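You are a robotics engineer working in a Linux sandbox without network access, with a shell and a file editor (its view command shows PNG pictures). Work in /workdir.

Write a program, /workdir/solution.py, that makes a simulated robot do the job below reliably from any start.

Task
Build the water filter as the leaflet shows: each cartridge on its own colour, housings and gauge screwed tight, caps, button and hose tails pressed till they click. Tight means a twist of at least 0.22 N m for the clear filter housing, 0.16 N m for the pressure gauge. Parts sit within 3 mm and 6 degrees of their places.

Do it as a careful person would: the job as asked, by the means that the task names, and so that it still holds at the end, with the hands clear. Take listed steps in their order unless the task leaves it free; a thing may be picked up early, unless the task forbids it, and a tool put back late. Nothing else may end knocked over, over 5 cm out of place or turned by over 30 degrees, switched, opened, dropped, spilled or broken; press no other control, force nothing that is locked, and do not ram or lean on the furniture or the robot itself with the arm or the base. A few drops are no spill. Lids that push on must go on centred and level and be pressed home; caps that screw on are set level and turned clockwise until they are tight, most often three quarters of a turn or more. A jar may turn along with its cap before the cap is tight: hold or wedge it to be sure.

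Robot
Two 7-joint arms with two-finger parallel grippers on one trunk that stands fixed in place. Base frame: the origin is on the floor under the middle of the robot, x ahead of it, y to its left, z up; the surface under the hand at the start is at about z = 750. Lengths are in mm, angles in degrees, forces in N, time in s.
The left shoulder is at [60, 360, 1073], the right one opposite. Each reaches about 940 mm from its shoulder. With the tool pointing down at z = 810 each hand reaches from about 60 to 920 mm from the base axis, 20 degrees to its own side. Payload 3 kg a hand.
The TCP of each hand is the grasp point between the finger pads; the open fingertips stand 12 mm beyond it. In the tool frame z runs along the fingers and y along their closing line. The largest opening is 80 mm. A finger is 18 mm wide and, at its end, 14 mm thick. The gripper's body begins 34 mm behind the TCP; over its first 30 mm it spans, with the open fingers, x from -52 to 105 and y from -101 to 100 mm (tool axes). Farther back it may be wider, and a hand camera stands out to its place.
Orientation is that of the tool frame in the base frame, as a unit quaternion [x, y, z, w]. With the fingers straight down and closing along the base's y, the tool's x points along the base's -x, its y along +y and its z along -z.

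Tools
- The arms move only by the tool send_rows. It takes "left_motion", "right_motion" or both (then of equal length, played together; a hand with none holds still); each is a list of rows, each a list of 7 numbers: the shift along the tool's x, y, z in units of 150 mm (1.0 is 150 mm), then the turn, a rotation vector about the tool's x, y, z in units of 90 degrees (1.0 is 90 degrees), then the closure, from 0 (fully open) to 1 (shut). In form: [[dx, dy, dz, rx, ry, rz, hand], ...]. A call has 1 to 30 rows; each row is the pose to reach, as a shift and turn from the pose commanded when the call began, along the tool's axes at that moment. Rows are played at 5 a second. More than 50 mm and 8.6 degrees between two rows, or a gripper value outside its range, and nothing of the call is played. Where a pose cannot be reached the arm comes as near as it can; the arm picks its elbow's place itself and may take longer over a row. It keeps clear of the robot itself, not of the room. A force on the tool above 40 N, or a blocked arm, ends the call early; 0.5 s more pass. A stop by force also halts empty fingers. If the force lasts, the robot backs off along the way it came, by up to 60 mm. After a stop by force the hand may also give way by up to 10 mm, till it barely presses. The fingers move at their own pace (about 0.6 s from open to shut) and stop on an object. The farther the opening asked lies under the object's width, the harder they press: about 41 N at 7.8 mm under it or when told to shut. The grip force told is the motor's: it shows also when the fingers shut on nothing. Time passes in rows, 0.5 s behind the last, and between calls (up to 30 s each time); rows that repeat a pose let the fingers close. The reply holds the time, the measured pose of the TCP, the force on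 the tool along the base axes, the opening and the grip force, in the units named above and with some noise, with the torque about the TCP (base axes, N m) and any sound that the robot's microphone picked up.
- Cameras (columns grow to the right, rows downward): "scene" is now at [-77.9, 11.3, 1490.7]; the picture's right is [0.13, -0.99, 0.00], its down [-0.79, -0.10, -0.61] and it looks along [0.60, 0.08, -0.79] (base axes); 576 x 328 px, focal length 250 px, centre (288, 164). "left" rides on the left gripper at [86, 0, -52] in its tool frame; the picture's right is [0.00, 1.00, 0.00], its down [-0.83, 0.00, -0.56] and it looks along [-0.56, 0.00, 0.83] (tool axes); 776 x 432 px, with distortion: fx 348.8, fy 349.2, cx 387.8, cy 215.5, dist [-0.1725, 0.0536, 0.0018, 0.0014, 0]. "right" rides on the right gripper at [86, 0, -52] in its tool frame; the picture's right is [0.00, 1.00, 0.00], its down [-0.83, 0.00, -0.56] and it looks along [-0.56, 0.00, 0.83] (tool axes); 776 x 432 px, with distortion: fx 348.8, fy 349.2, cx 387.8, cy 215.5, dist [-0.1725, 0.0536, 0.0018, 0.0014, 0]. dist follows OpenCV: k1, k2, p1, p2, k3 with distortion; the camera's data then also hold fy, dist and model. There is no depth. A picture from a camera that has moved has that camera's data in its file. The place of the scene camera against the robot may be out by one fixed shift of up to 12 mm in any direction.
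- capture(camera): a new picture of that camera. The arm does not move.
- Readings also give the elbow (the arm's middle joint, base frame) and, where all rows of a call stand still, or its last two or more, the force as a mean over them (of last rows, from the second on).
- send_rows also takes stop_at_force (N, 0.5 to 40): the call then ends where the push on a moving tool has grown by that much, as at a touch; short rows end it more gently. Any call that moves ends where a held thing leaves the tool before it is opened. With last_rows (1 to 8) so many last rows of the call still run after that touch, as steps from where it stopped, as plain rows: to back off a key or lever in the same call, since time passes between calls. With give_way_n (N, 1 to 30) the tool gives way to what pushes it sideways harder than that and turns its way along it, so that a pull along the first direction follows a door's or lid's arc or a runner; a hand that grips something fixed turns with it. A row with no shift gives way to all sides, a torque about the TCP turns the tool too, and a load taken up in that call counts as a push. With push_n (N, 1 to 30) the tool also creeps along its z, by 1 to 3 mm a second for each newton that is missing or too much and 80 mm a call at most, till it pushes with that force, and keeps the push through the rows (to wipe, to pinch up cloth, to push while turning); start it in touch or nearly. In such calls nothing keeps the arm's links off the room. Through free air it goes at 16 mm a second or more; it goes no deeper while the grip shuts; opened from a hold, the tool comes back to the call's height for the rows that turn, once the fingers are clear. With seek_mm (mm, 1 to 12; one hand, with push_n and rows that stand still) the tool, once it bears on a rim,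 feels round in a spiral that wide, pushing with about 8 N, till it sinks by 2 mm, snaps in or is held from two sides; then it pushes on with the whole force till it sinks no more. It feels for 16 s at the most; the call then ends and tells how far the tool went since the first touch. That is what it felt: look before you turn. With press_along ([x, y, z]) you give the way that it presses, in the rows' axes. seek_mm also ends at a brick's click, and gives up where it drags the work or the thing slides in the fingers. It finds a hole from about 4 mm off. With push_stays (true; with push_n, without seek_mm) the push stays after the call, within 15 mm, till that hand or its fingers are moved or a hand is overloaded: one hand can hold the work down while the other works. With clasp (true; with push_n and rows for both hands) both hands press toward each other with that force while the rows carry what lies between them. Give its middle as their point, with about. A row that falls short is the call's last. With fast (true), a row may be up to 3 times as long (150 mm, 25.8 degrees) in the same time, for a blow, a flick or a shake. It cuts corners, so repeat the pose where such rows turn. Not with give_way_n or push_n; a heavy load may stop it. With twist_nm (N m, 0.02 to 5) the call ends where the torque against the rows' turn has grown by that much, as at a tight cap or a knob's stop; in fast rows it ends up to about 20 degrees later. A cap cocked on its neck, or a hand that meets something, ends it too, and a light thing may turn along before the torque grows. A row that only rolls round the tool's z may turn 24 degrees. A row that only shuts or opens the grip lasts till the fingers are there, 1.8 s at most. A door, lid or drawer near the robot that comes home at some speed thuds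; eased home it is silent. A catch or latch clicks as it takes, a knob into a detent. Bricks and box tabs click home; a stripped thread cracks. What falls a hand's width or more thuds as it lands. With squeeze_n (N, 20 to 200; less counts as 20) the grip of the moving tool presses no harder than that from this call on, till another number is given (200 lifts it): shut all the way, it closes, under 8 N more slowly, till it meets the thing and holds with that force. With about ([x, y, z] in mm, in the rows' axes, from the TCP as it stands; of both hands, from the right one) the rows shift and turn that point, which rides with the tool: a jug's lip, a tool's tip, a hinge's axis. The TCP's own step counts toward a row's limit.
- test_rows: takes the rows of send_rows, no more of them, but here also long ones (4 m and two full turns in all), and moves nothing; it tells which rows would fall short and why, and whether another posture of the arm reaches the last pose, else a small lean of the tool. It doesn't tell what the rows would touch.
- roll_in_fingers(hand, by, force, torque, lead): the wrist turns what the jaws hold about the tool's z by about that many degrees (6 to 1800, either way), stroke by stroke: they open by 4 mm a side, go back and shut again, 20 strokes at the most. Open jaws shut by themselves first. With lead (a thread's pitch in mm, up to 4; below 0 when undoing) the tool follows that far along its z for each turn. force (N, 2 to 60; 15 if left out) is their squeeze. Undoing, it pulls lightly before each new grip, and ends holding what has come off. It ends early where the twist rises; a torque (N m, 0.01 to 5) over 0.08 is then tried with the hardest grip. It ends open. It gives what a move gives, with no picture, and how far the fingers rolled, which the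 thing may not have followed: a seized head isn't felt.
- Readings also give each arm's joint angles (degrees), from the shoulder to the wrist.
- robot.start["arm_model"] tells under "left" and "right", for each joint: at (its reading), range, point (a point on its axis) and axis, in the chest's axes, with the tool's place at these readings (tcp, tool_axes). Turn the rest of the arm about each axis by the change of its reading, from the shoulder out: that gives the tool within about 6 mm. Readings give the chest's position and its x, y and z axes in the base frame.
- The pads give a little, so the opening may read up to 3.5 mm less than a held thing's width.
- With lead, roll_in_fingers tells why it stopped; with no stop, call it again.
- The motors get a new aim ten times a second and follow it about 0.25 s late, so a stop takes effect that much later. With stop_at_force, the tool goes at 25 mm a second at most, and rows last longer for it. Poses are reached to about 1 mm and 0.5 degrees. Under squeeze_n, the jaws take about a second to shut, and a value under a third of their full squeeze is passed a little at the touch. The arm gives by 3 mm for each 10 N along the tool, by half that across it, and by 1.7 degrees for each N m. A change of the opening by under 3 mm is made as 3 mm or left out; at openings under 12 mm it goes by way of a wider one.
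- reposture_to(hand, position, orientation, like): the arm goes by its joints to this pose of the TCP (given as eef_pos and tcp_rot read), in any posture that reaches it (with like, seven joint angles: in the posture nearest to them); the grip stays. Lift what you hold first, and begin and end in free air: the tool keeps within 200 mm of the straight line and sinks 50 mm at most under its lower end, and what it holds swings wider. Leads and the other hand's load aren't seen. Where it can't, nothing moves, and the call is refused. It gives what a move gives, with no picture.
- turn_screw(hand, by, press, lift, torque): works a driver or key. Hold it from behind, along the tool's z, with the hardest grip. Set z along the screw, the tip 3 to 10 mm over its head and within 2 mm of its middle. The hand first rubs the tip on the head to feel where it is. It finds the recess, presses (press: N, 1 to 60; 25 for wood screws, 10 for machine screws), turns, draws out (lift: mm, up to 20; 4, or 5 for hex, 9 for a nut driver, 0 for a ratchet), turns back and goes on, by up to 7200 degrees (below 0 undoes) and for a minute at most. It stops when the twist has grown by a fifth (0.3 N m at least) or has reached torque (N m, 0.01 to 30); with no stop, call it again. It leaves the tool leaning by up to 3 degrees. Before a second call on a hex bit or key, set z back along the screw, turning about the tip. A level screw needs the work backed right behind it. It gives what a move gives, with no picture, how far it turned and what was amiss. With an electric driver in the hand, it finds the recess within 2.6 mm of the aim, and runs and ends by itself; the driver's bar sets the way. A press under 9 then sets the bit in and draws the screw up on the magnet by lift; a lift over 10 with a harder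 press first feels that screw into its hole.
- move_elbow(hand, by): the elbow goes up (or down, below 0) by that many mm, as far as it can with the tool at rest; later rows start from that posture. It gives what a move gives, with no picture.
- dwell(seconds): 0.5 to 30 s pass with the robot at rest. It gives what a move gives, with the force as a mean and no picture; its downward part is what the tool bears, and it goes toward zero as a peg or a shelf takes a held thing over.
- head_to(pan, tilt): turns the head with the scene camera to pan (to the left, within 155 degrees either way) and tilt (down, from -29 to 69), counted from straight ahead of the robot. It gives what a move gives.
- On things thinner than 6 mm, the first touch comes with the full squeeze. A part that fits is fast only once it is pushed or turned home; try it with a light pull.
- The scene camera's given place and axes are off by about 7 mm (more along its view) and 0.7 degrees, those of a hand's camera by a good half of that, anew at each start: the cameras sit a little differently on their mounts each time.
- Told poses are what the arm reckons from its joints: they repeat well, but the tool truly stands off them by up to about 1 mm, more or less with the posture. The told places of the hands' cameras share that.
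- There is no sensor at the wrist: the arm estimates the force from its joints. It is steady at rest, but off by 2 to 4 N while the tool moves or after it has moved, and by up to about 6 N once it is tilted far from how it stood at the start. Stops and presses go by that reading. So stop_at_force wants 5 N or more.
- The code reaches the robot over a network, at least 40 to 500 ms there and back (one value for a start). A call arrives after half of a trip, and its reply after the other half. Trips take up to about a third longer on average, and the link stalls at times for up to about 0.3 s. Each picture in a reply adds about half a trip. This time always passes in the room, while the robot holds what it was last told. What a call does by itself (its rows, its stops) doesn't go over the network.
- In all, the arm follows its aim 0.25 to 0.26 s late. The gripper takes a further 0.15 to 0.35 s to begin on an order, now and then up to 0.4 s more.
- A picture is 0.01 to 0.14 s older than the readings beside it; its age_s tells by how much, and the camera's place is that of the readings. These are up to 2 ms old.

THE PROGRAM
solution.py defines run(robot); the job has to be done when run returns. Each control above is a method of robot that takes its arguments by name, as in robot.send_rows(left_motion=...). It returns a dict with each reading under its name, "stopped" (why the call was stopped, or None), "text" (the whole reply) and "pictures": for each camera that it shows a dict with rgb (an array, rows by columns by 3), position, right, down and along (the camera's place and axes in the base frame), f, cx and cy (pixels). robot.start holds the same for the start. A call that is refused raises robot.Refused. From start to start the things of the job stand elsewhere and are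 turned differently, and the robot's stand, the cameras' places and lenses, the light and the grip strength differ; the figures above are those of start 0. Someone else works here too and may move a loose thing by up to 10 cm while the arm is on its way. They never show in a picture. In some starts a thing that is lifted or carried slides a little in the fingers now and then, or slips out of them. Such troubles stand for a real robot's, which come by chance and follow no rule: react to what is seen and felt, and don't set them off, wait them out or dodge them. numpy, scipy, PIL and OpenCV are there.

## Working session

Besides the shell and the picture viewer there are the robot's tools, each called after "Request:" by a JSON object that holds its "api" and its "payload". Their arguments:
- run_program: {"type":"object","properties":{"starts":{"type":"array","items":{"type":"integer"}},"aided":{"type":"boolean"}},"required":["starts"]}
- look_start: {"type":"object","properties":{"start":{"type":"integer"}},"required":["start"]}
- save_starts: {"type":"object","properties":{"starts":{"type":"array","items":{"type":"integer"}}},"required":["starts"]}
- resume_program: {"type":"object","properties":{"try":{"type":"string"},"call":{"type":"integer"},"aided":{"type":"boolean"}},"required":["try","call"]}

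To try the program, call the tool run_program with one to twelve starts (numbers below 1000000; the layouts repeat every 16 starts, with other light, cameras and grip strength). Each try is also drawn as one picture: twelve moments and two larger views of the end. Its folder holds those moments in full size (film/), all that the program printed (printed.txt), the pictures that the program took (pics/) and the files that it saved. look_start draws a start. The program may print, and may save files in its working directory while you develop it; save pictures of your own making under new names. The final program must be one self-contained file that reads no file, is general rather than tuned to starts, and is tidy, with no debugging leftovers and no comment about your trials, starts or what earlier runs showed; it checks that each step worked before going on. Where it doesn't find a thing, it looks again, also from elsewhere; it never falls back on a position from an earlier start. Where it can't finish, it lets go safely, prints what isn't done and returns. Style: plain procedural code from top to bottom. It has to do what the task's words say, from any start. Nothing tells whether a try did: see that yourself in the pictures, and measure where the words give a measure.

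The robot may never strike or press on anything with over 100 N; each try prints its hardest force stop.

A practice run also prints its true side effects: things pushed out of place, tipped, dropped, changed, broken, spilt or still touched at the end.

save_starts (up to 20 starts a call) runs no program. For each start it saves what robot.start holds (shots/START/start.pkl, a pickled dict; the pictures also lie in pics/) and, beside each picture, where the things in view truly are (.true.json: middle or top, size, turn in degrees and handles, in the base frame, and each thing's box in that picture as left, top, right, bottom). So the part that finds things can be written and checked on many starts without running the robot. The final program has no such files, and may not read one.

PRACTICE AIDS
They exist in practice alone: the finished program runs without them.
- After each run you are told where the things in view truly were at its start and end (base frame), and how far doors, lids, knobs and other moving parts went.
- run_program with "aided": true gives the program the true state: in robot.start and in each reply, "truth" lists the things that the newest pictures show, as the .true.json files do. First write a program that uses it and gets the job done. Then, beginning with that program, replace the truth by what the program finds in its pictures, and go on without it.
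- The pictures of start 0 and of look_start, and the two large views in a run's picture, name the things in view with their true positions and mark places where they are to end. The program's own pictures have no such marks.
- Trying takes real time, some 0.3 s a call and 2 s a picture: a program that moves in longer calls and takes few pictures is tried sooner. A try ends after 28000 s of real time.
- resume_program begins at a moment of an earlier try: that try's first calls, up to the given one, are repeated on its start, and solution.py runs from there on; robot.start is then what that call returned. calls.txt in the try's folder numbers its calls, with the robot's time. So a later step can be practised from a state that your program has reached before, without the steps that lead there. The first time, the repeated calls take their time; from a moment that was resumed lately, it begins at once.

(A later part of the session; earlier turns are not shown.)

```bash
cd /workdir; cat src/i_look.py src/l_run.py
```

```text
# ---------------------------------------------------------------- looking

WANTED = {"base": 1, "ring": 3, "cap": 3, "orange": 1, "black": 1, "housing": 3, "white": 1,
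          "button": 1, "gauge": 1, "tail": 2, "pin": 3}
# The views over the bench, for the left hand and mirrored for the right: spot looked at, yaw, lean and distance.
OVERVIEW = [(640, 130, 30, 10, 400), (680, 430, 10, 12, 400), (420, 490, 0, 24, 390), (400, 250, 80, 12, 380),
            (500, 110, -20, 20, 360), (450, 40, -60, 0, 400), (540, 360, -100, 24, 370), (350, 540, -50, 20, 380)]
BENCH = cells((235, -620), (1000, 720))
YAWS = np.arange(0, 360, 15)
FAINT = ("tail", "housing", "white")        # shiny, clear or shaded, so that less of their outline shows


def missing():
    """The kinds of part of which fewer are known than the leaflet lists."""
    return [kind for kind, number in WANTED.items() if kind != "pin" and len(things_of(kind)) < number]


def look(hand):
    follow()
    return make_view(call("capture", camera=hand)["pictures"][hand], hand)


def viewpoint(hand, spot, yaw, lean, far):
    """The tool's pose from which its camera has this spot in the middle of the picture."""
    rot, (place, axes) = tool_down(yaw, lean), S["mount"][hand]
    return spot - rot @ (place + axes[:, 2] * far), rot


def overview(shift=0.0):
    views = []
    for hand in HANDS:
        park(OTHER[hand])
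        S["gap"][hand], side = 80.0, SIDE[hand]
        for x, y, yaw, lean, far in OVERVIEW:
            pose = viewpoint(hand, np.array([x, y * side, MAT_Z]), (yaw + shift) * side, lean, far)
            if postures(hand, *pose)[1][0] < np.inf:
                travel(hand, *pose)
                views.append(look(hand))
    return views


def refit(thing, views, spread, axes=np.eye(3), starts=(), least=0.32, reaches=(8, 5, 3, 2, 2)):
    """Fit a known thing anew, also from other starting poses. If the pictures don't bear it out, it stays as it was."""
    before, tries = (thing["p"], thing["rot"]), []
    for p, rot in (before, *starts):
        thing.update(p=p, rot=rot)
        tries.append(dict(fit(thing, views, spread, axes, reaches)))
    rivals = [one for one in tries if one["evidence"] > tries[0]["evidence"] + 2 and one["score"] > max(0.9 * tries[0]["score"], 0.2)]
    thing.update(max(rivals, key=lambda one: one["evidence"], default=tries[0]))
    note_fit(thing, before, tries)  #DEV
    if thing["score"] < least * (0.55 if thing["kind"] in FAINT else 1):
        thing["p"], thing["rot"] = before
        return False
    return True


def reversed_pose(part):
    """The part's pose if it lay the other way round."""
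    length = 99.0 if part["kind"] in COLOURS else height_of(part["kind"])
    return part["p"] + part["rot"][:, 2] * length, part["rot"] * (1, -1, -1)


def mind_hole(part, views):
    """Only the hole tells the two ends of a button or a cap apart: see at which end it is."""
    vote, axis = 0.0, part["rot"][:, 2]
    for view in views if part["kind"] in ("button", "cap") else ():
        end = np.sign((view["eye"] - middle(part)) @ axis)
        face = middle(part) + end * axis * height_of(part["kind"]) / 2
        far, facing = np.linalg.norm(view["eye"] - face), abs(unit(view["eye"] - face) @ axis)
        circles = face + np.multiply.outer((0.5, 2.2, 6.8), heading(YAWS) @ part["rot"].T)
        px = project(view, circles)
        if facing > max(0.25, far / 1000) and in_picture(view, px).all():
            if (cast(view["eye"], circles[1], *others(part, view))[1] > far - 5).all():
                light = sample(view["smooth"], px).sum(-1)
                vote -= end * facing / far * (0.72 - np.percentile(light[:2], 25) / (np.median(light[2]) + 1))
    if vote < 0:
        part["p"], part["rot"] = reversed_pose(part)


def mind_pin(part, views):
    """Only the pin tells the two ends of the white cartridge apart: see, over all looks so far, at which end it stands out."""
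    vote = part.get("pin", 0.0)
    for view, end in [(view, end) for view in views for end in (-1, 1)]:
        axis = part["rot"][:, 2] * end
        face = part["p"] + (part["rot"][:, 2] + axis) * 49.5
        far, sight_line = np.linalg.norm(view["eye"] - face), unit(view["eye"] - face)
        points = face + np.linspace(3, 6.5, 8)[:, None, None] * axis + np.multiply.outer((-8.5, 0, 8.5), unit(np.cross(axis, sight_line)))
        px = project(view, points)
        if -0.2 < sight_line @ axis < 0.5 and in_picture(view, px).all():
            if (cast(view["eye"], points[3], *others(part, view))[1] > far - 10).all():
                rgb = sample(view["smooth"], px)
                contrast = np.linalg.norm(rgb[:, ::2] - rgb[:, 1:2], axis=-1).min(1) / (np.linalg.norm(rgb[:, 1], axis=-1) + 20)
                vote += end * (min(np.percentile(contrast, 35), 0.3) - 0.14)
    if vote < 0:
        part["p"], part["rot"] = reversed_pose(part)
    part["pin"] = abs(vote)


def settle(part, views):
    """See which way round a part is. If it seems nearly upright on the table, the mat or a puck, it stands exactly so."""
    (mind_pin if part["kind"] == "white" and tilt_of(part) > 50 else mind_hole)(part, views)
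    floor = min((TABLE_Z, MAT_Z, PUCK_Z)[:2 + (part["kind"] == "ring")], key=lambda z: abs(z - part["p"][2]))
    if part["kind"] in END_GRIP and tilt_of(part) < 9:
        displace(part, middle(part), np.zeros(3), swing(part["rot"][:, 2], UP))
        if abs(part["p"][2] - floor) < 3.6:
            part["p"] = np.r_[part["p"][:2], floor]
        fit(part, views, (3, 3, 0.1, 0.05, 0.05, 0.05), reaches=(4, 2, 2))


def take_stock(views, xy):
    """Check the loose things over this grid against the pictures, drop those that are gone, and find what is missing.
    A part that the pictures bear out poorly is kept only if a fresh search finds nothing better."""
    assembly, doubted = [thing for thing in S["things"] if thing["on"] == "base"], []
    for thing in list(S["things"]):
        own, place = best_views(thing, views), middle(thing)[:2]
        if thing["on"] is None and len(own) > 1 and (place > xy[0, 0]).all() and (place < xy[-1, -1]).all():
            if refit(thing, own, (3, 3, 2, 1, 1, 2) if thing["kind"] == "base" else (3, 3, 2, 8, 8, 8), least=0.3):
                settle(thing, own)
                if thing["score"] < 0.45 and thing["kind"] in END_GRIP:
                    doubted.append(thing)
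                    forget(thing)
            elif thing["kind"] != "pin":
                forget(thing)
    if not things_of("base"):
        S["things"] = [thing for thing in S["things"] if thing["on"] != "base"]
        find(views, xy, "base", 1)
        S["things"] += assembly
        if not things_of("base"):
            S["things"] += doubted
            return
    S["base"] = things_of("base")[0]
    follow()
    for kind, number in WANTED.items():
        for thing in find(views, xy, kind, number - len(things_of(kind))):
            settle(thing, best_views(thing, views))
    for kind in S["lost"] - {"base"}:
        if len(things_of(kind)) < WANTED[kind] and kind == S["step"][0] and not seat_taken():
            find_on_seat(views)
        find(views, cells(S["base"]["p"][:2] - 160, S["base"]["p"][:2] + 160), kind, WANTED[kind] - len(things_of(kind)), MAT_Z + SLAB)
    for thing in doubted:
        if thing["kind"] in missing() and not any(inside(other, middle(thing)) for other in things_of(thing["kind"])):
            S["things"].append(thing)
    note_stock()  #DEV


def cell_of(points):
    """The indices of the bench's cells under these points."""
    cell = np.clip(np.round((points[..., :2] - BENCH[0, 0]) / CELL).astype(int), 0, np.subtract(BENCH.shape[:2], 1))
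    return cell[..., 0], cell[..., 1]


def map_bench(views):
    """Note how much bare mat or table is round each cell, the pucks under the rings, and the large things at the back."""
    bare = [(votes(views, BENCH, colour, z) > 0.7).astype(np.uint8) for colour, z in (("mat", MAT_Z), ("wood", TABLE_Z))]
    mat, wood = (cv2.distanceTransform(np.pad(cell, 1), cv2.DIST_L2, 5)[1:-1, 1:-1] * CELL for cell in bare)
    pieces, sizes = cv2.connectedComponentsWithStats(cv2.dilate((mat > CELL).astype(np.uint8), np.ones((9, 9))))[1:3]
    corners = cv2.boxPoints(cv2.minAreaRect(cv2.findNonZero(((pieces == 1 + sizes[1:, 4].argmax()) & (mat > CELL)).astype(np.uint8))))
    board = cv2.dilate(cv2.fillConvexPoly(np.zeros_like(bare[0]), corners.round().astype(np.int32), 1), np.ones((7, 7)))
    S["room"], S["floor"] = np.where(board, mat, wood - 25), np.where(board, MAT_Z, TABLE_Z)
    back, large = BENCH[board > 0][:, 0].max(), cv2.morphologyEx(1 - bare[1], cv2.MORPH_OPEN, np.ones((31, 31))) > 0
    S["shelf"], clutter = back + 100, at_level(BENCH, TABLE_Z + 150)[::5, ::5][(large & (BENCH[..., 0] > back + 70))[::5, ::5]]
    for _, p, rot, low, high in S["leaflet"]:
        across = (clutter - p) @ rot[:, 1]
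        clutter = clutter[(across < low[1] - 60) | (across > high[1] + 60)]
        under = p + filled((low[0] + 40, low[1], 0), (low[0] + 40, high[1], 0), 3) @ rot.T
        across = (under[wood[cell_of(under)] == 0] - p) @ rot[:, 1]
        if len(across) > 100:
            low[1], high[1] = across.min() - 5, across.max() + 5
    S["fixtures"] = [np.concatenate([clutter, clutter - 70 * UP, np.zeros((1, 3))])]
    S["fixtures"] += [np.r_[ring["p"][:2], MAT_Z + 7] + 28 * heading(YAWS) for ring in things_of("ring") if ring["p"][2] > MAT_Z + 6]


def first_survey():
    """Look over the whole bench, and again from other sides while anything is not found."""
    views = overview()
    find_leaflet(calibrate(views))
    for shift in (25, -25, None):
        base = things_of("base") or find(views, BENCH, "base", 1)
        balance(views, base[0]["p"] * (1, 0, 1) + (-40, 50, 0) if base else np.array([500, 50, MAT_Z]))
        take_stock(views, BENCH)
        if not missing() or shift is None:
            break
        views += overview(shift)
    if not things_of("base"):
        raise Trouble("the base is not to be seen")
    map_bench(views)


def look_round(spot):
    """Take stock of all that is near a spot, from three sides."""
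    spot, lots, options = np.r_[spot[:2], MAT_Z], obstacles(), []
    for hand in HANDS:
        p, rot = (np.array(column) for column in zip(*(viewpoint(hand, spot, yaw, 16, 340) for yaw in YAWS)))
        cost = np.minimum(rate(hand, p, rot, finger_boxes(80), lots)[0], BLOCKED)
        for first in range(len(YAWS)):
            for apart in (3, 5):
                three = (first + apart * np.arange(3)) % len(YAWS)
                options.append((cost[three].sum() - apart + 3 * (hand != S["busy"]), hand, three[cost[three] < BLOCKED], p, rot))
    _, hand, chosen, p, rot = min(options, key=lambda option: option[0])
    park(OTHER[hand])
    S["gap"][hand], views = 80.0, []
    for k in chosen:
        travel(hand, p[k], rot[k])
        views.append(look(hand))
    take_stock(views, cells(spot[:2] - 210, spot[:2] + 210))


# ---------------------------------------------------------------- the job

# The leaflet's steps in their order: the kind of part and its place on the base.
STEPS = ([("button", "button"), ("tail", "in"), ("tail", "out"), ("gauge", "gauge")] + [("ring", colour) for colour in COLOURS]
         + [(colour, colour) for colour in COLOURS] + [(kind, colour) for kind in ("cap", "housing") for colour in COLOURS])


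def next_move(kind, mounts):
    """The plan for the next part to take: one of this kind, or a thing that is in its way."""
    best, afterwards = min(mounts.values(), key=lambda plan: plan["cost"]), {}
    detour = best["cost"] + 30
    for hand in HANDS:
        afterwards.update({(hand, "end"): min(mounts[hand]["cost"], detour), (hand, "other"): detour + 10,
                           (hand, "side"): 5 + min(mounts[OTHER[hand]]["cost"], detour)})
    plan = min((best_grasp(part, afterwards) for part in things_of(kind) if not part["on"]), key=lambda plan: plan["cost"])
    plan["mount"] = plan["use"] != "other" and mounts[plan["hand"] if plan["use"] == "end" else OTHER[plan["hand"]]]["cost"] <= detour
    plan["blocker"] = best["blocker"] or plan["blocker"]
    for _ in range(3):
        if plan["blocker"] and plan["cost"] < np.inf:
            plan = dict(best_grasp(plan["blocker"], {(hand, "other"): 10 for hand in HANDS}), mount=False)
    if plan["blocker"] or plan["cost"] == np.inf:
        raise Trouble(f"no hand can get at the {plan['part']['kind']}")
    return plan


def free_hands():
    """Leave a held part on its seat if it has entered there, else put it on the bench, and get the hands clear."""
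    for hand in (S["busy"], OTHER[S["busy"]]):
        if held(hand) and reading(hand, "opening") < 2:
            forget(held(hand))
        p, rot = aimed_pose(hand)
        if held(hand) and held(hand) is seat_taken():
            let_go(hand)
        elif p[2] < (900 if held(hand) else 1100):
            pull_free(hand, line((p, rot), (p + 50 * (UP if held(hand) else -rot[:, 2]), rot), 5))
    for hand in HANDS:
        if held(hand):
            park(OTHER[hand])
            check_hold(hand, look(hand), (1.5, 0.5, 2, 0.5, 5, 0.5))
            set_down(hand)


def recover():
    """After trouble: get the hands free, and look round where it happened."""
    spot, S["spot"] = tool_pose(S["busy"])[0] if S["spot"] is None else S["spot"], None
    free_hands()
    look_round(spot)


def install(kind):
    """Do one step of the leaflet, clearing the way, standing the part up and starting again as often as need be."""
    trouble, failures = None, 0
    for _ in range(30):
        try:
            if trouble:
                trouble = None
                recover()
            if not things_of("base") or all(part["on"] for part in things_of(kind)):
                take_stock(overview(20 * failures), BENCH)
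            if not things_of("base") or all(part["on"] for part in things_of(kind)):
                raise Trouble(f"the {kind if things_of('base') else 'base'} is not to be seen")
            mounts = {hand: mounting(hand) for hand in HANDS}
            best = min(mounts.values(), key=lambda plan: plan["cost"])
            if seat_taken() and best["cost"] < BLOCKED:
                say(f"PLAN #{DEV['n']} finish", S["step"])  #DEV
                return finish(seat_taken(), best)
            plan = next_move(kind, mounts)
            note_plan(plan)  #DEV
            if pick(plan):
                hand = hand_over(plan["hand"]) if plan["use"] == "side" else plan["hand"]
                if plan["mount"]:
                    return mount(hand)
                set_down(hand, for_both=plan["part"]["kind"] == kind)
        except Trouble as error:
            trouble, failures = error, failures + 1
            note_trouble(error)  #DEV
            if failures > 13:
                raise
            print(f"Trying again because {error}.")
    raise Trouble(f"the {kind} could not be brought to its seat")


def wind_up():
    """Put down what is still held and take both hands clear."""
    try:
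        if any(held(hand) for hand in HANDS):
            free_hands()
        for hand in (S["busy"], OTHER[S["busy"]]):
            park(hand)
    except Trouble as trouble:
        print(f"The hands could not be taken clear: {trouble}.")


def run(robot):
    begin(robot)
    left = list(STEPS)
    try:
        first_survey()
        while left:
            S["step"] = left[0]
            install(left[0][0])
            left.pop(0)
        print("The water filter is built.")
    except Trouble as trouble:
        print(f"Stopped because {trouble}. Not done:", ", ".join(f"{kind} ({place})" for kind, place in left))
    wind_up()
```

```bash
cd /workdir; cat src/j_take.py
```

```text
# ---------------------------------------------------------------- taking parts and setting them down

# Grips from a part's end and from its side: the width between the pads, the TCP's distance from its foot, and how far askew.
END_GRIP = {"button": (18.7, 18.5), "tail": (9.8, 32), "gauge": (37.1, 26), "ring": (5.3, 14.2), "cap": (24.7, 18),
            "housing": (37, 152), **{colour: (32.4, 92) for colour in COLOURS}}
SIDE_GRIP = {"tail": (17.1, (8,), (0, 14, 28)), "housing": (53, (80, 95, 65, 110, 50, 35), (0, 18, 30)),
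             **{colour: (32, (45, 58, 32, 72, 20, 84), (0, 22, 45)) for colour in COLOURS}}
RING_WALL = 25.3
HOVER = 60.0
MOST_LEAN = (-28.0, 45.0)       # with the hand low over the bench: the camera downward, and upward


def grasps(part):
    """The ways to take a part. From the "end" it can be mounted, from the "side" handed over, else only moved."""
    kind, foot, axis, tilt = part["kind"], part["p"], part["rot"][:, 2], tilt_of(part)
    bearing, (width, height), ways = bearing_of(part), END_GRIP[kind], []
    if kind == "ring":
        for yaw in YAWS:
            aligned = swing(UP, axis) @ tool_down(yaw)
            for n, rot in enumerate((aligned, tool_down(yaw))[:1 + (tilt > 5)]):
                ways += [("end", 2 * n, width, 14, foot + axis * 2.5 + side * RING_WALL * aligned[:, 1] - rot[:, 2] * (height - 2.5), rot)
                         for side in (-1, 1)]
    elif tilt < 9:
        ways = [("end", 0, width, width + 15, foot + axis * height, swing(UP, axis) @ tool_down(yaw)) for yaw in YAWS]
    elif tilt > 50 and kind in SIDE_GRIP:
        across, heights, skews = SIDE_GRIP[kind]
        for askew in {sign * skew for skew in skews for sign in (-1, 1)}:
            slant = np.radians(abs(askew))
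            gap = max(across + 15, across / np.cos(slant) + 18 * np.tan(slant) + 7)
            for flip in (0, 180):
                rot, use = tool_down(bearing + askew + flip), "other" if flip or askew else "side"
                ways += [(use, (askew / 8) ** 2 + n, across, gap, foot + axis * s, rot) for n, s in enumerate(heights)]
                ways += [("other", (askew / 8) ** 2 + 5, width, width + 15, foot + axis * 29, rot)] * (kind == "tail")
    else:
        for flip, lean in ((180, max(-tilt, MOST_LEAN[0])), (0, min(tilt, MOST_LEAN[1]))):
            for yaw, askew in [(yaw, 0) for yaw in YAWS[::2]] if tilt > 160 else [(bearing + flip, a) for a in (0, -18, 18)]:
                for share in (1, 0.6, 0.2):
                    rot = tool_down(yaw + askew, lean * share)
                    ways.append(("other", (askew / 8) ** 2 + max(tilt - abs(lean) * share, 0) / 6, width, width + 15,
                                 foot + axis * (height - 8.5) - rot[:, 2] * 8.5, rot))
    on_slab = over_base(middle(part)) and middle(part)[2] > MAT_Z + SLAB and lowest(part) > MAT_Z + 20
    floor = max(lowest(part), (S["base"]["p"][2] + SLAB + 0.5) * on_slab)
    for use, cost, width, gap, p, rot in ways:
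        tips = p + filled((-9, -gap / 2 - 14, 12), (9, gap / 2 + 14, 12), 9) @ rot.T
        too_low = max(floor + (1.6 if kind == "ring" else 2.5) - tips[:, 2].min(), 0)
        cost += 3 * max((S["floor"][cell_of(tips)] + 1 - tips[:, 2] - too_low).max(), 0) + 8 * too_low * (kind == "ring")
        cost += 25 * sum(np.linalg.norm(p - plan["p"]) < 14 and angle_of(rot @ plan["rot"].T) < 25 for plan in S["failed"])
        yield dict(part=part, use=use, cost=cost, p=p + UP * too_low, rot=rot, width=width, gap=gap)


def best_grasp(part, afterwards):
    """The cheapest way to take a part, given the cost of what must follow for each hand and kind of grip."""
    every, lots, plans = list(grasps(part)), obstacles([part]), []
    for width, gap in {(way["width"], way["gap"]) for way in every}:
        ways = [way for way in every if (way["width"], way["gap"]) == (width, gap)]
        p, rot = (np.array([way[key] for way in ways]) for key in ("p", "rot"))
        for hand in HANDS:
            cost, blocker = rate(hand, p, rot, finger_boxes(gap) + finger_boxes(width), lots)
            cost += 1.0 * (hand != S["busy"]) + angle_of(rot @ DOWN.T) / 120 + np.maximum(-SIDE[hand] * p[:, 1], 0) / 60
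            plans += [dict(way, hand=hand, blocker=thing, cost=way["cost"] + more + afterwards.get((hand, way["use"]), 0))
                      for way, more, thing in zip(ways, cost, blocker)]
    return min(plans, key=lambda plan: plan["cost"])


def confirm(part, view):
    """Find a loose part anew in a close picture."""
    if not refit(part, [view], (4, 4, 1, 6, 6, 6), reaches=(12, 8, 5, 3, 2)):
        raise Trouble(f"the {part['kind']} is not where it was")
    settle(part, [view])


def check_hold(hand, view, spread):
    """See how the part sits in the fingers. The spread is along and about the tool's axes."""
    part, rot = held(hand), view["tool_axes"]
    slid = [(part["p"] - UP * far, part["rot"]) for far in (3.5, 7, 12) if spread[2] > 1.2]
    if refit(part, [view], spread, rot, slid, least=0.22):
        mind_hole(part, [view])
    attach(part, hand)


def seize(hand, part, width, slack=0.0):
    """Shut the fingers on a part, which comes to lie midway between the pads."""
    opening = grip(hand, 0, 20 if part["kind"] == "ring" else 200)
    if not width - 2.5 < opening < width + 1.7 + slack:
        grip(hand, width + 12)
        raise Trouble(f"the fingers did not get the {part['kind']}")
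    attach(part, hand)
    (foot, axes), askew = part["local"], max(opening - width - 1.5, 0) / 22
    axis, along = unit(np.clip(axes[:, 2], (-1, -askew, -1), (1, askew, 1))), foot @ axes[:, 2]
    aside = np.copysign(RING_WALL - 1.2, foot[1]) * (part["kind"] == "ring")
    part.update(local=((foot - axes[:, 2] * along) * (1, 0, 1) + axis * along + (0, aside, 0), swing(axes[:, 2], axis) @ axes), width=width)


def pick(plan):
    """Look at a part from just above it and take it. Tells whether it still lay so that the plan held."""
    hand, part = plan["hand"], plan["part"]
    park(OTHER[hand])
    S["gap"][hand], S["spot"] = plan["gap"], middle(part)
    S["failed"].append(plan)
    travel(hand, plan["p"] - plan["rot"][:, 2] * HOVER, plan["rot"])
    confirm(part, look(hand))
    apart = lambda way: np.linalg.norm(way["p"] - plan["p"]) + angle_of(way["rot"] @ plan["rot"].T)
    way = min((way for way in grasps(part) if all(way[key] == plan[key] for key in ("use", "width", "gap"))), key=apart, default=None)
    if way is None or apart(way) > 14:
        S["failed"].pop()
        return False
    if feel_to(hand, way["p"], way["rot"]) > 4 and tool_pose(hand)[0][2] > MAT_Z + 15.5:
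        raise Trouble(f"the fingers do not get down beside the {part['kind']}")
    if part["kind"] == "ring":
        move(hand, way["p"], way["rot"])
    seize(hand, part, way["width"], way["gap"] - way["width"] - 6 if way["use"] == "other" else part["kind"] == "ring")
    check_hold(hand, look(hand), (0.8, 0.4, 1.0, 0.3, 0.5 if way["use"] == "end" else 3, 0.3))
    p, rot = aimed_pose(hand)
    if not pull_free(hand, line((p, rot), (p + UP * 20, rot), 5)):
        let_go(hand)
        raise Trouble(f"the {part['kind']} does not come free")
    S["failed"].pop()
    S["spot"] = None
    return True


def meeting(giver):
    """Where the giver holds its part upright, low over the bench, for the other hand to take it from above."""
    part, taker = held(giver), OTHER[giver]
    (foot, axes), lots, base = part["local"], obstacles([part]), S["base"]["p"]
    p, rot, cost = [], [], []
    for ahead in (0.3, 0.7):
        level = frame([ahead, -SIDE[giver], 0], -UP)
        for x in (420, base[0] - 110, base[0] - 50):
            for y in (0, 90 * SIDE[giver]):
                for z in (920, 960, 1000, 1050, 1100):
                    p.append((x, y, z))
                    rot.append(swing(level @ axes[:, 2], UP) @ level)
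                    cost.append((z - 920) / 25 + abs(x - base[0] + 110) / 30)
    p, rot = np.array(p), np.array(rot)
    cost += rate(giver, p, rot, finger_boxes(80) + load_boxes(giver), lots, 110)[0]
    top, down = p + rot @ foot + UP * END_GRIP[part["kind"]][1], np.array([frame(-UP, one[:, 2]) for one in rot])
    cost += rate(taker, top, down, [], lots)[0]
    if cost.min() >= BLOCKED:
        raise Trouble("there is no room to pass a part from hand to hand")
    return p[cost.argmin()], rot[cost.argmin()]


def hand_over(giver):
    """Stand a part that is held from its side upright, see it from two places, and take it by its end with the other hand."""
    part, taker = held(giver), OTHER[giver]
    (width, height), wide = END_GRIP[part["kind"]], reading(giver, "opening") + 16
    travel(giver, *meeting(giver))
    follow()
    (pads, level), views = tool_pose(giver), []

    def end():
        axis = part["rot"][:, 2]
        return part["p"] + axis * max(height, (pads - part["p"]) @ axis + 24), frame(-axis, level[:, 2])

    S["gap"][taker] = width + 16
    for aside in (-70 * np.sign(level[0, 1]), 0):
        travel(taker, end()[0] + UP * HOVER + level[:, 1] * aside, end()[1])
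        views.append(look(taker))
    slid = [(part["p"] + way * far, part["rot"]) for way in (-UP, level[:, 2]) for far in (5, 10)]
    if not refit(part, views, (3, 1.5, 2.5, 1, 4, 1), level, slid, least=0.25):
        raise Trouble(f"the {part['kind']} is not seen in the other hand")
    attach(part, giver)
    if feel_to(taker, *end()) > 3:
        raise Trouble(f"the fingers do not get down beside the {part['kind']}")
    follow()
    seize(taker, part, width, 2)
    grip(giver, wide)
    back_off(giver, 110)
    check_hold(taker, look(taker), (1.0, 0.4, 1.0, 0.3, 1.5, 0.3))
    park(giver)
    return taker


def loosen(hand, by):
    """Take the load off the hand, then open it by so much."""
    follow()
    held(hand)["on"] = None
    eased = (0, 0, -0.42 * max(-reading(hand, "force") @ tool_pose(hand)[1][:, 2], 0))
    send_rows(hand, [(eased, np.zeros(3), gap) for gap in (0, reading(hand, "opening") + by)])


def let_go(hand):
    """Open the hand and draw it back. Out of a ring it leans away, so as not to wedge."""
    part = held(hand)
    ring = part["kind"] == "ring"
    loosen(hand, 4 if ring else 12)
    for lean in (6, 14) if ring else (0,):
        p, rot = aimed_pose(hand)
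        leaned = turn(np.cross(UP, p - middle(part)), lean) @ rot
        out = p + 13 * (rot - leaned)[:, 2] + UP
        if pull_free(hand, line((p, rot), (out, leaned)) + line((out, leaned), (out - 25 * leaned[:, 2], leaned), 5)):
            return back_off(hand, HOVER - 26)
    raise Trouble(f"the fingers do not come away from the {part['kind']}")


def within_reach(hand, spots):
    """Whether the hand works with ease at these spots on the bench."""
    return np.abs(np.hypot(spots[:, 0] - 60, spots[:, 1] - 360 * SIDE[hand]) - 510) < 230


def set_down(hand, for_both=False):
    """Put the held part on a free spot: as upright as can be, or lying if it is held from the side."""
    part = held(hand)
    kind, (foot, axes), lots = part["kind"], part["local"], obstacles([part])
    slant, half = np.degrees(np.arctan2(-axes[0, 2], -axes[2, 2])), height_of(kind) / 2
    lying = kind in SIDE_GRIP and bool(abs(slant) > 60)
    rot = np.array([tool_down(yaw, 0 if lying else np.clip(-slant, *MOST_LEAN)) for yaw in YAWS])
    rot = rot[(rot @ axes)[:, 0, 2] > -0.3] if lying else rot[::2]
    under = lowest(new_thing(kind, rot[0] @ foot, rot[0] @ axes))
    boxes = finger_boxes(reading(hand, "opening") + 15) + load_boxes(hand) + [((-125, -102, -98), (125, 102, -48))] * lying
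    spots = np.dstack([BENCH, S["floor"]])[::5, ::5][S["room"][::5, ::5] > radius_of(kind) + 10]
    free = cKDTree(np.concatenate([points for _, points in lots])[:, :2]).query(spots[:, :2])[0] - radius_of(kind)
    merit = np.minimum(free, 110) - 0.12 * np.linalg.norm(spots - tool_pose(hand)[0], axis=1)
    merit -= 200 * for_both * ~within_reach(OTHER[hand], spots)
    merit[(free < 15) | ~within_reach(hand, spots)] = -np.inf
    plans = []
    while len(plans) < 6 and merit.max() > -np.inf:
        spot = spots[merit.argmax()]
        p = spot - (rot @ (foot + axes[:, 2] * half)) * (1, 1, 0) + UP * (0.7 - under)
        ends = cell_of(spot + np.multiply.outer((-half, half), rot @ axes[:, 2]))
        flat = ((S["floor"][ends] == spot[2]) & (S["room"][ends] > 15)).all(0)
        cost = np.where(flat, angle_of(rot @ tool_pose(hand)[1].T) / 120, np.inf)
        if cost.min() < np.inf:
            cost += rate(hand, p, rot, boxes, lots)[0]
        if cost.min() < BLOCKED:
            plans.append((cost.min() - merit.max() / 8, p[cost.argmin()], rot[cost.argmin()]))
        merit[np.linalg.norm(spots - spot, axis=1) < 40] = -np.inf
    if not plans:
        raise Trouble(f"there is no room to set the {kind} down")
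    _, p, rot = min(plans, key=lambda plan: plan[0])
    travel(hand, p - rot[:, 2] * 25, rot)
    feel_to(hand, p, rot, step=3)
    let_go(hand)
    if not lying and kind != "ring":
        tilt = min((tilt for tilt, _ in RESTS[kind]), key=lambda tilt: abs(tilt - tilt_of(part)))
        part.update(resting(kind, middle(part)[:2], tilt, bearing_of(part), p[2] - 0.7 + under))
```

```bash
cd /workdir; cat src/k_mount.py
```

```text
# ---------------------------------------------------------------- mounting parts

# Heights of a part's foot over the base's bottom: seated, surely entered on its seat, and clear of all under it.
SEATS = {"button": (30.5, 36.5, 72), "tail": (30.5, 36.5, 72), "gauge": (30.5, 37.7, 72), "ring": (30.3, 45, 90),
         "cap": (145, 149.5, 180), "housing": (35, 47.5, 175), **{colour: (46, 62.5, 92) for colour in COLOURS}}
CLICKS = ("button", "tail", "cap")
# Threads: pitch (mm), the usual turn till tight (degrees), and the twist to end with (N m).
THREADS = {"gauge": (1.25, 1450, 0.28), "housing": (3.0, 1080, 0.34)}


def seat_line():
    """The line on which this step's part goes home: its point at the level of the base's bottom, and its direction."""
    kind, place = S["step"]
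    follow()
    if kind == "cap":
        cartridge = things_of(place)[0]
        return cartridge["p"] - cartridge["rot"][:, 2] * BOSS_TOP, cartridge["rot"][:, 2]
    return S["base"]["p"] + S["base"]["rot"] @ (*{**PEGS, **BOSSES}[place], 0), S["base"]["rot"][:, 2]


def foot_height(part):
    point, axis = seat_line()
    return float((part["p"] - point) @ axis)


def seat_taken():
    """The part, not yet fast, that has entered on this step's seat."""
    kind, (point, axis) = S["step"][0], seat_line()
    (seat, entered, _), slack = SEATS[kind], 4 * (kind == "ring")
    return next((part for part in things_of(kind) if part["on"] != "base" and seat - 8 < foot_height(part) < entered + 2 + slack
                 and np.linalg.norm(np.cross(part["p"] - point, axis)) < 4 + slack and tilt_of(part) < 30), None)


def put_home(part, higher=0.0):
    point, axis = seat_line()
    part.update(p=point + axis * (SEATS[part["kind"]][0] + higher), rot=swing(UP, axis))


def see_on_seat(part, views):
    """Fit a part on this step's seat, at home, higher up or, if it is a ring, hanging aslant. Tells whether it is there."""
    kind, axis = part["kind"], seat_line()[1]
    put_home(part)
    starts = [(part["p"] + axis * z, part["rot"]) for z in np.arange(5, SEATS[kind][1] - SEATS[kind][0] + 2, 5)]
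    starts += [(part["p"] + axis * 8, turn(heading(yaw), 17) @ part["rot"]) for yaw in YAWS[::4] if kind == "ring"]
    return refit(part, views, (0.8, 0.8, 2, 3, 3, 0.1), starts=starts, least=0.3, reaches=(6, 4, 3, 2))


def find_on_seat(views):
    part = new_thing(S["step"][0], np.zeros(3), np.eye(3))
    put_home(part)
    if see_on_seat(part, best_views(part, views)):
        S["things"].append(part)


def over_seat(local, height, rot):
    """The tool's pose, near this attitude, that holds a part on its seat's line at this height."""
    point, axis = seat_line()
    rot = swing(rot @ local[1][:, 2], axis) @ rot
    return point + axis * height - rot @ local[0], rot


def mounting(hand):
    """The cheapest attitude for this hand at the seat. For a thread it is the start of a stroke of so many degrees."""
    kind = S["step"][0]
    local, (seat, _, clear) = held(hand)["local"] if held(hand) else (UP * END_GRIP[kind][1], DOWN), SEATS[kind]
    p, rot = (np.array(column) for column in zip(*(over_seat(local, seat + 14 * (kind == "ring"), tool_down(yaw)) for yaw in YAWS)))
    cost, blocker = rate(hand, p, rot, [], obstacles([held(hand), seat_taken()]), clear - seat)
    plans = []
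    for steps in (9, 7, 5, 3) if kind in THREADS else (0,):
        for first in range(len(YAWS)):
            worst = max(range(first - steps, first + 1), key=lambda k: cost[k])
            effort = angle_of(rot[first] @ tool_pose(hand)[1].T) / 120 + (30 / steps if steps else 0)
            plans.append(dict(hand=hand, cost=cost[worst] + effort, blocker=blocker[worst], rot=tool_down(YAWS[first]), stroke=15.0 * steps))
    return min(plans, key=lambda plan: plan["cost"])


def sight(hand):
    """Look where the seat is and how the part sits in the fingers."""
    (kind, place), view = S["step"], look(hand)
    if not refit(S["base"], [view], (3, 3, 0.3, 0.2, 0.2, 1.5), least=0.23, reaches=(12, 8, 5, 3, 2)):
        raise Trouble("the base is not where it was")
    follow()
    if kind == "cap":
        refit(things_of(place)[0], [view], (1, 1, 0.3, 0.7, 0.7, 0.1))
        attach(things_of(place)[0], "base")
    if held(hand):
        check_hold(hand, view, (0.7, 0.7, 1, 3, 3, 0.3) if kind == "ring" else (0.7, 0.3, 1.5, 0.2, 1.5, 0.2))
    return view


def push(hand, force, **options):
    """Push along the fingers. Beyond 30 N, the most that can be asked for, a short step against the arm's spring adds to it."""
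    if force > 30:
        send_rows(hand, [((0, 0, 1.6), (0, 0, 0), 0)] * 3)
    else:
        send(hand, [aimed_pose(hand)] * 5, push_n=force, **options)


def lay_ring(hand, rot):
    """Drop the held ring round its boss. The inner finger keeps wide of the spigot till the last moment."""
    ring, (_, entered, clear) = held(hand), SEATS["ring"]
    at = lambda height, wide: over_seat((ring["local"][0] * (1, wide, 0) + UP * 15.5, DOWN), height, rot)
    travel(hand, *at(clear, 1.17))
    for pose in ((entered + 7, 1.17), (entered, 1)):
        sight(hand)
        if feel_to(hand, *at(*pose)) > 3:
            raise Trouble("the ring meets something on its way down")
    note_height(ring)  #DEV


def engage(hand, rot):
    """Bring the held part over its seat and onto it. If it lands on the rim, feel for the way in."""
    part = held(hand)
    seat, entered, clear = SEATS[part["kind"]]
    travel(hand, *over_seat(part["local"], clear, rot))
    sight(hand)
    if feel_to(hand, *over_seat(part["local"], entered + 9, rot)) > 8:
        raise Trouble(f"the {part['kind']} meets something on its way down")
    for _ in range(3):
        sight(hand)
        feel_to(hand, *over_seat(part["local"], seat, rot), step=2)
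        note_height(part)  #DEV
        if foot_height(part) > entered:
            push(hand, 9, seek_mm=4)
            note_height(part)  #DEV
        if foot_height(part) <= entered or S["clicked"]:
            return
        back_off(hand, 10)
    raise Trouble(f"the {part['kind']} does not go onto its seat")


def regrip(hand, part, rot, level):
    """Bring the open fingers square to a part that stands on its seat at this height, and shut them."""
    width, height = END_GRIP[part["kind"]]
    move(hand, *over_seat((UP * height, DOWN), level, rot))
    put_home(part, level - SEATS[part["kind"]][0])
    seize(hand, part, width)


def press(hand, rot):
    """Press the held part home till it clicks; a cartridge has no click. A new hold takes the side load off it."""
    part = held(hand)
    seat = SEATS[part["kind"]][0]
    for forces in ((9, 15), (15, 22, 27, 30, 34, 38)):
        if len(forces) > 2:
            loosen(hand, 9)
            regrip(hand, part, rot, max(foot_height(part), seat + 1))
        for force in forces:
            push(hand, force)
            note_height(part)  #DEV
            if S["clicked"] or part["kind"] in COLOURS and foot_height(part) < seat + 2:
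                return


def turned(pose, point, axis, degrees):
    """The pose turned clockwise about a line."""
    spin = turn(axis, -degrees)
    return point + spin @ (pose[0] - point), spin @ pose[1]


def screw(hand, rot, stroke):
    """Turn the held part down its thread stroke by stroke, then tighten it in small steps to a measured twist."""
    part, (point, axis) = held(hand), seat_line()
    kind = part["kind"]
    (pitch, usual, tight), width, seat = THREADS[kind], END_GRIP[kind][0], SEATS[kind][0]
    level, total, snug = min(foot_height(part), seat + pitch * usual / 360), 0.0, False
    twist = lambda: reading(hand, "ft_torque") @ axis
    while total < 1.7 * usual:
        start, free = aimed_pose(hand), twist()
        stopped = False
        if snug:
            for angle in np.arange(2, min(stroke, 41), 2):
                send(hand, [turned((start[0] - 2 * axis, start[1]), point, axis, angle)])
                if twist() - free > tight + 0.1:
                    break
        else:
            stopped = send(hand, [turned(start, point, axis, angle) for angle in np.arange(7.5, stroke + 1, 7.5)], push_n=6, twist_nm=0.45)
        went, loaded = (rotvec(start[1].T @ tool_pose(hand)[1])[2] + 90) % 360 - 90, twist()
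        total += max(went, 20)
        level = max(level - pitch * went / 360, foot_height(part), seat)
        part["on"] = None
        grip(hand, width + 12)
        say("stroke", kind, "went", went, "total", total, "level", level, foot_height(part), "snug", snug, "twist", loaded - twist(), loaded - free)  #DEV
        if snug and loaded - twist() > tight:
            return
        snug = loaded - twist() > 0.1 if snug else stopped
        send_rows(hand, [((0, 0, -4), (0, 0, -angle), width + 12) for angle in np.linspace(0, went, int(abs(went) / 23) + 2)])
        regrip(hand, part, rot, level)
    raise Trouble(f"the {kind} does not get tight")


def seated(part):
    """Whether the part, as it was last seen, sits at its place."""
    point, axis = seat_line()
    say("seated", part["kind"], part["p"] - point - axis * SEATS[part["kind"]][0], angle_between(part["rot"][:, 2], axis))  #DEV
    return np.linalg.norm(part["p"] - point - axis * SEATS[part["kind"]][0]) < 3 and angle_between(part["rot"][:, 2], axis) < 6


def flatten_ring(hand, ring):
    """Bring a ring that hangs on its boss down: gather its low side in, wipe its high side off the boss, and press both."""
    point, axis = seat_line()
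    slope, rots = (ring["rot"][:, 2] - axis) * (1, 1, 0), np.array([tool_down(yaw) for yaw in YAWS])
    cost = rate(hand, np.tile(point + axis * (SLAB + 15.5), (len(rots), 1)), rots, finger_boxes(68), obstacles([ring, S["base"]]))[0]
    rot = rots[(cost - 20 * np.abs(rots[:, :, 1] @ unit(slope)) + angle_of(rots @ tool_pose(hand)[1].T) / 90).argmin()]
    S["gap"][hand], at = 68, lambda height: (point + axis * height, rot)
    travel(hand, *at(SLAB + 60))
    feel_to(hand, *at(SLAB + 15.5), step=3)
    grip(hand, 54)
    grip(hand, 62)
    move(hand, *at(BOSS_TOP + 26))
    grip(hand, 36)
    feel_to(hand, *at(BOSS_TOP + 14.2), step=3)
    grip(hand, 47)
    feel_to(hand, *at(SLAB + 17.5), step=3)
    back_off(hand, HOVER)


def fasten(part, plan):
    """Bring a part that is on its seat home, take the hand away and check the result."""
    hand, kind = plan["hand"], part["kind"]
    if kind in THREADS:
        screw(hand, plan["rot"], plan["stroke"])
        back_off(hand, HOVER)
    elif held(hand):
        if kind != "ring":
            press(hand, plan["rot"])
        let_go(hand)
    if kind in CLICKS:
        if not S["clicked"]:
            raise Trouble(f"the {kind} does not click")
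    else:
        for attempt in range(3):
            if not see_on_seat(part, [sight(hand)]):
                forget(part)
                raise Trouble(f"the {kind} is not seen on its seat")
            if seated(part):
                break
            if kind != "ring" or attempt == 2:
                raise Trouble(f"the {kind} does not sit at its place")
            flatten_ring(hand, part)
    if kind not in COLOURS:
        put_home(part)
    attach(part, "base")


def mount(hand):
    """Mount the held part."""
    part, plan = held(hand), mounting(hand)
    if plan["cost"] >= BLOCKED:
        raise Trouble(f"the hand has no room at the seat of the {part['kind']}")
    park(OTHER[hand])
    S["clicked"] = False
    (lay_ring if part["kind"] == "ring" else engage)(hand, plan["rot"])
    fasten(part, plan)


def finish(part, plan):
    """Take a new hold of a part that is already on its seat, and bring it home."""
    hand, (width, height) = plan["hand"], END_GRIP[part["kind"]]
    park(OTHER[hand])
    S["gap"][hand] = width + 15
    at = lambda higher: over_seat((UP * height, DOWN), max(foot_height(part), SEATS[part["kind"]][0]) + higher, plan["rot"])
    travel(hand, *at(HOVER))
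    if part["kind"] != "ring":
        see_on_seat(part, [sight(hand)])
        if feel_to(hand, *at(0)) > 4:
            raise Trouble(f"the fingers do not get down beside the {part['kind']}")
        seize(hand, part, width)
    fasten(part, plan)
```

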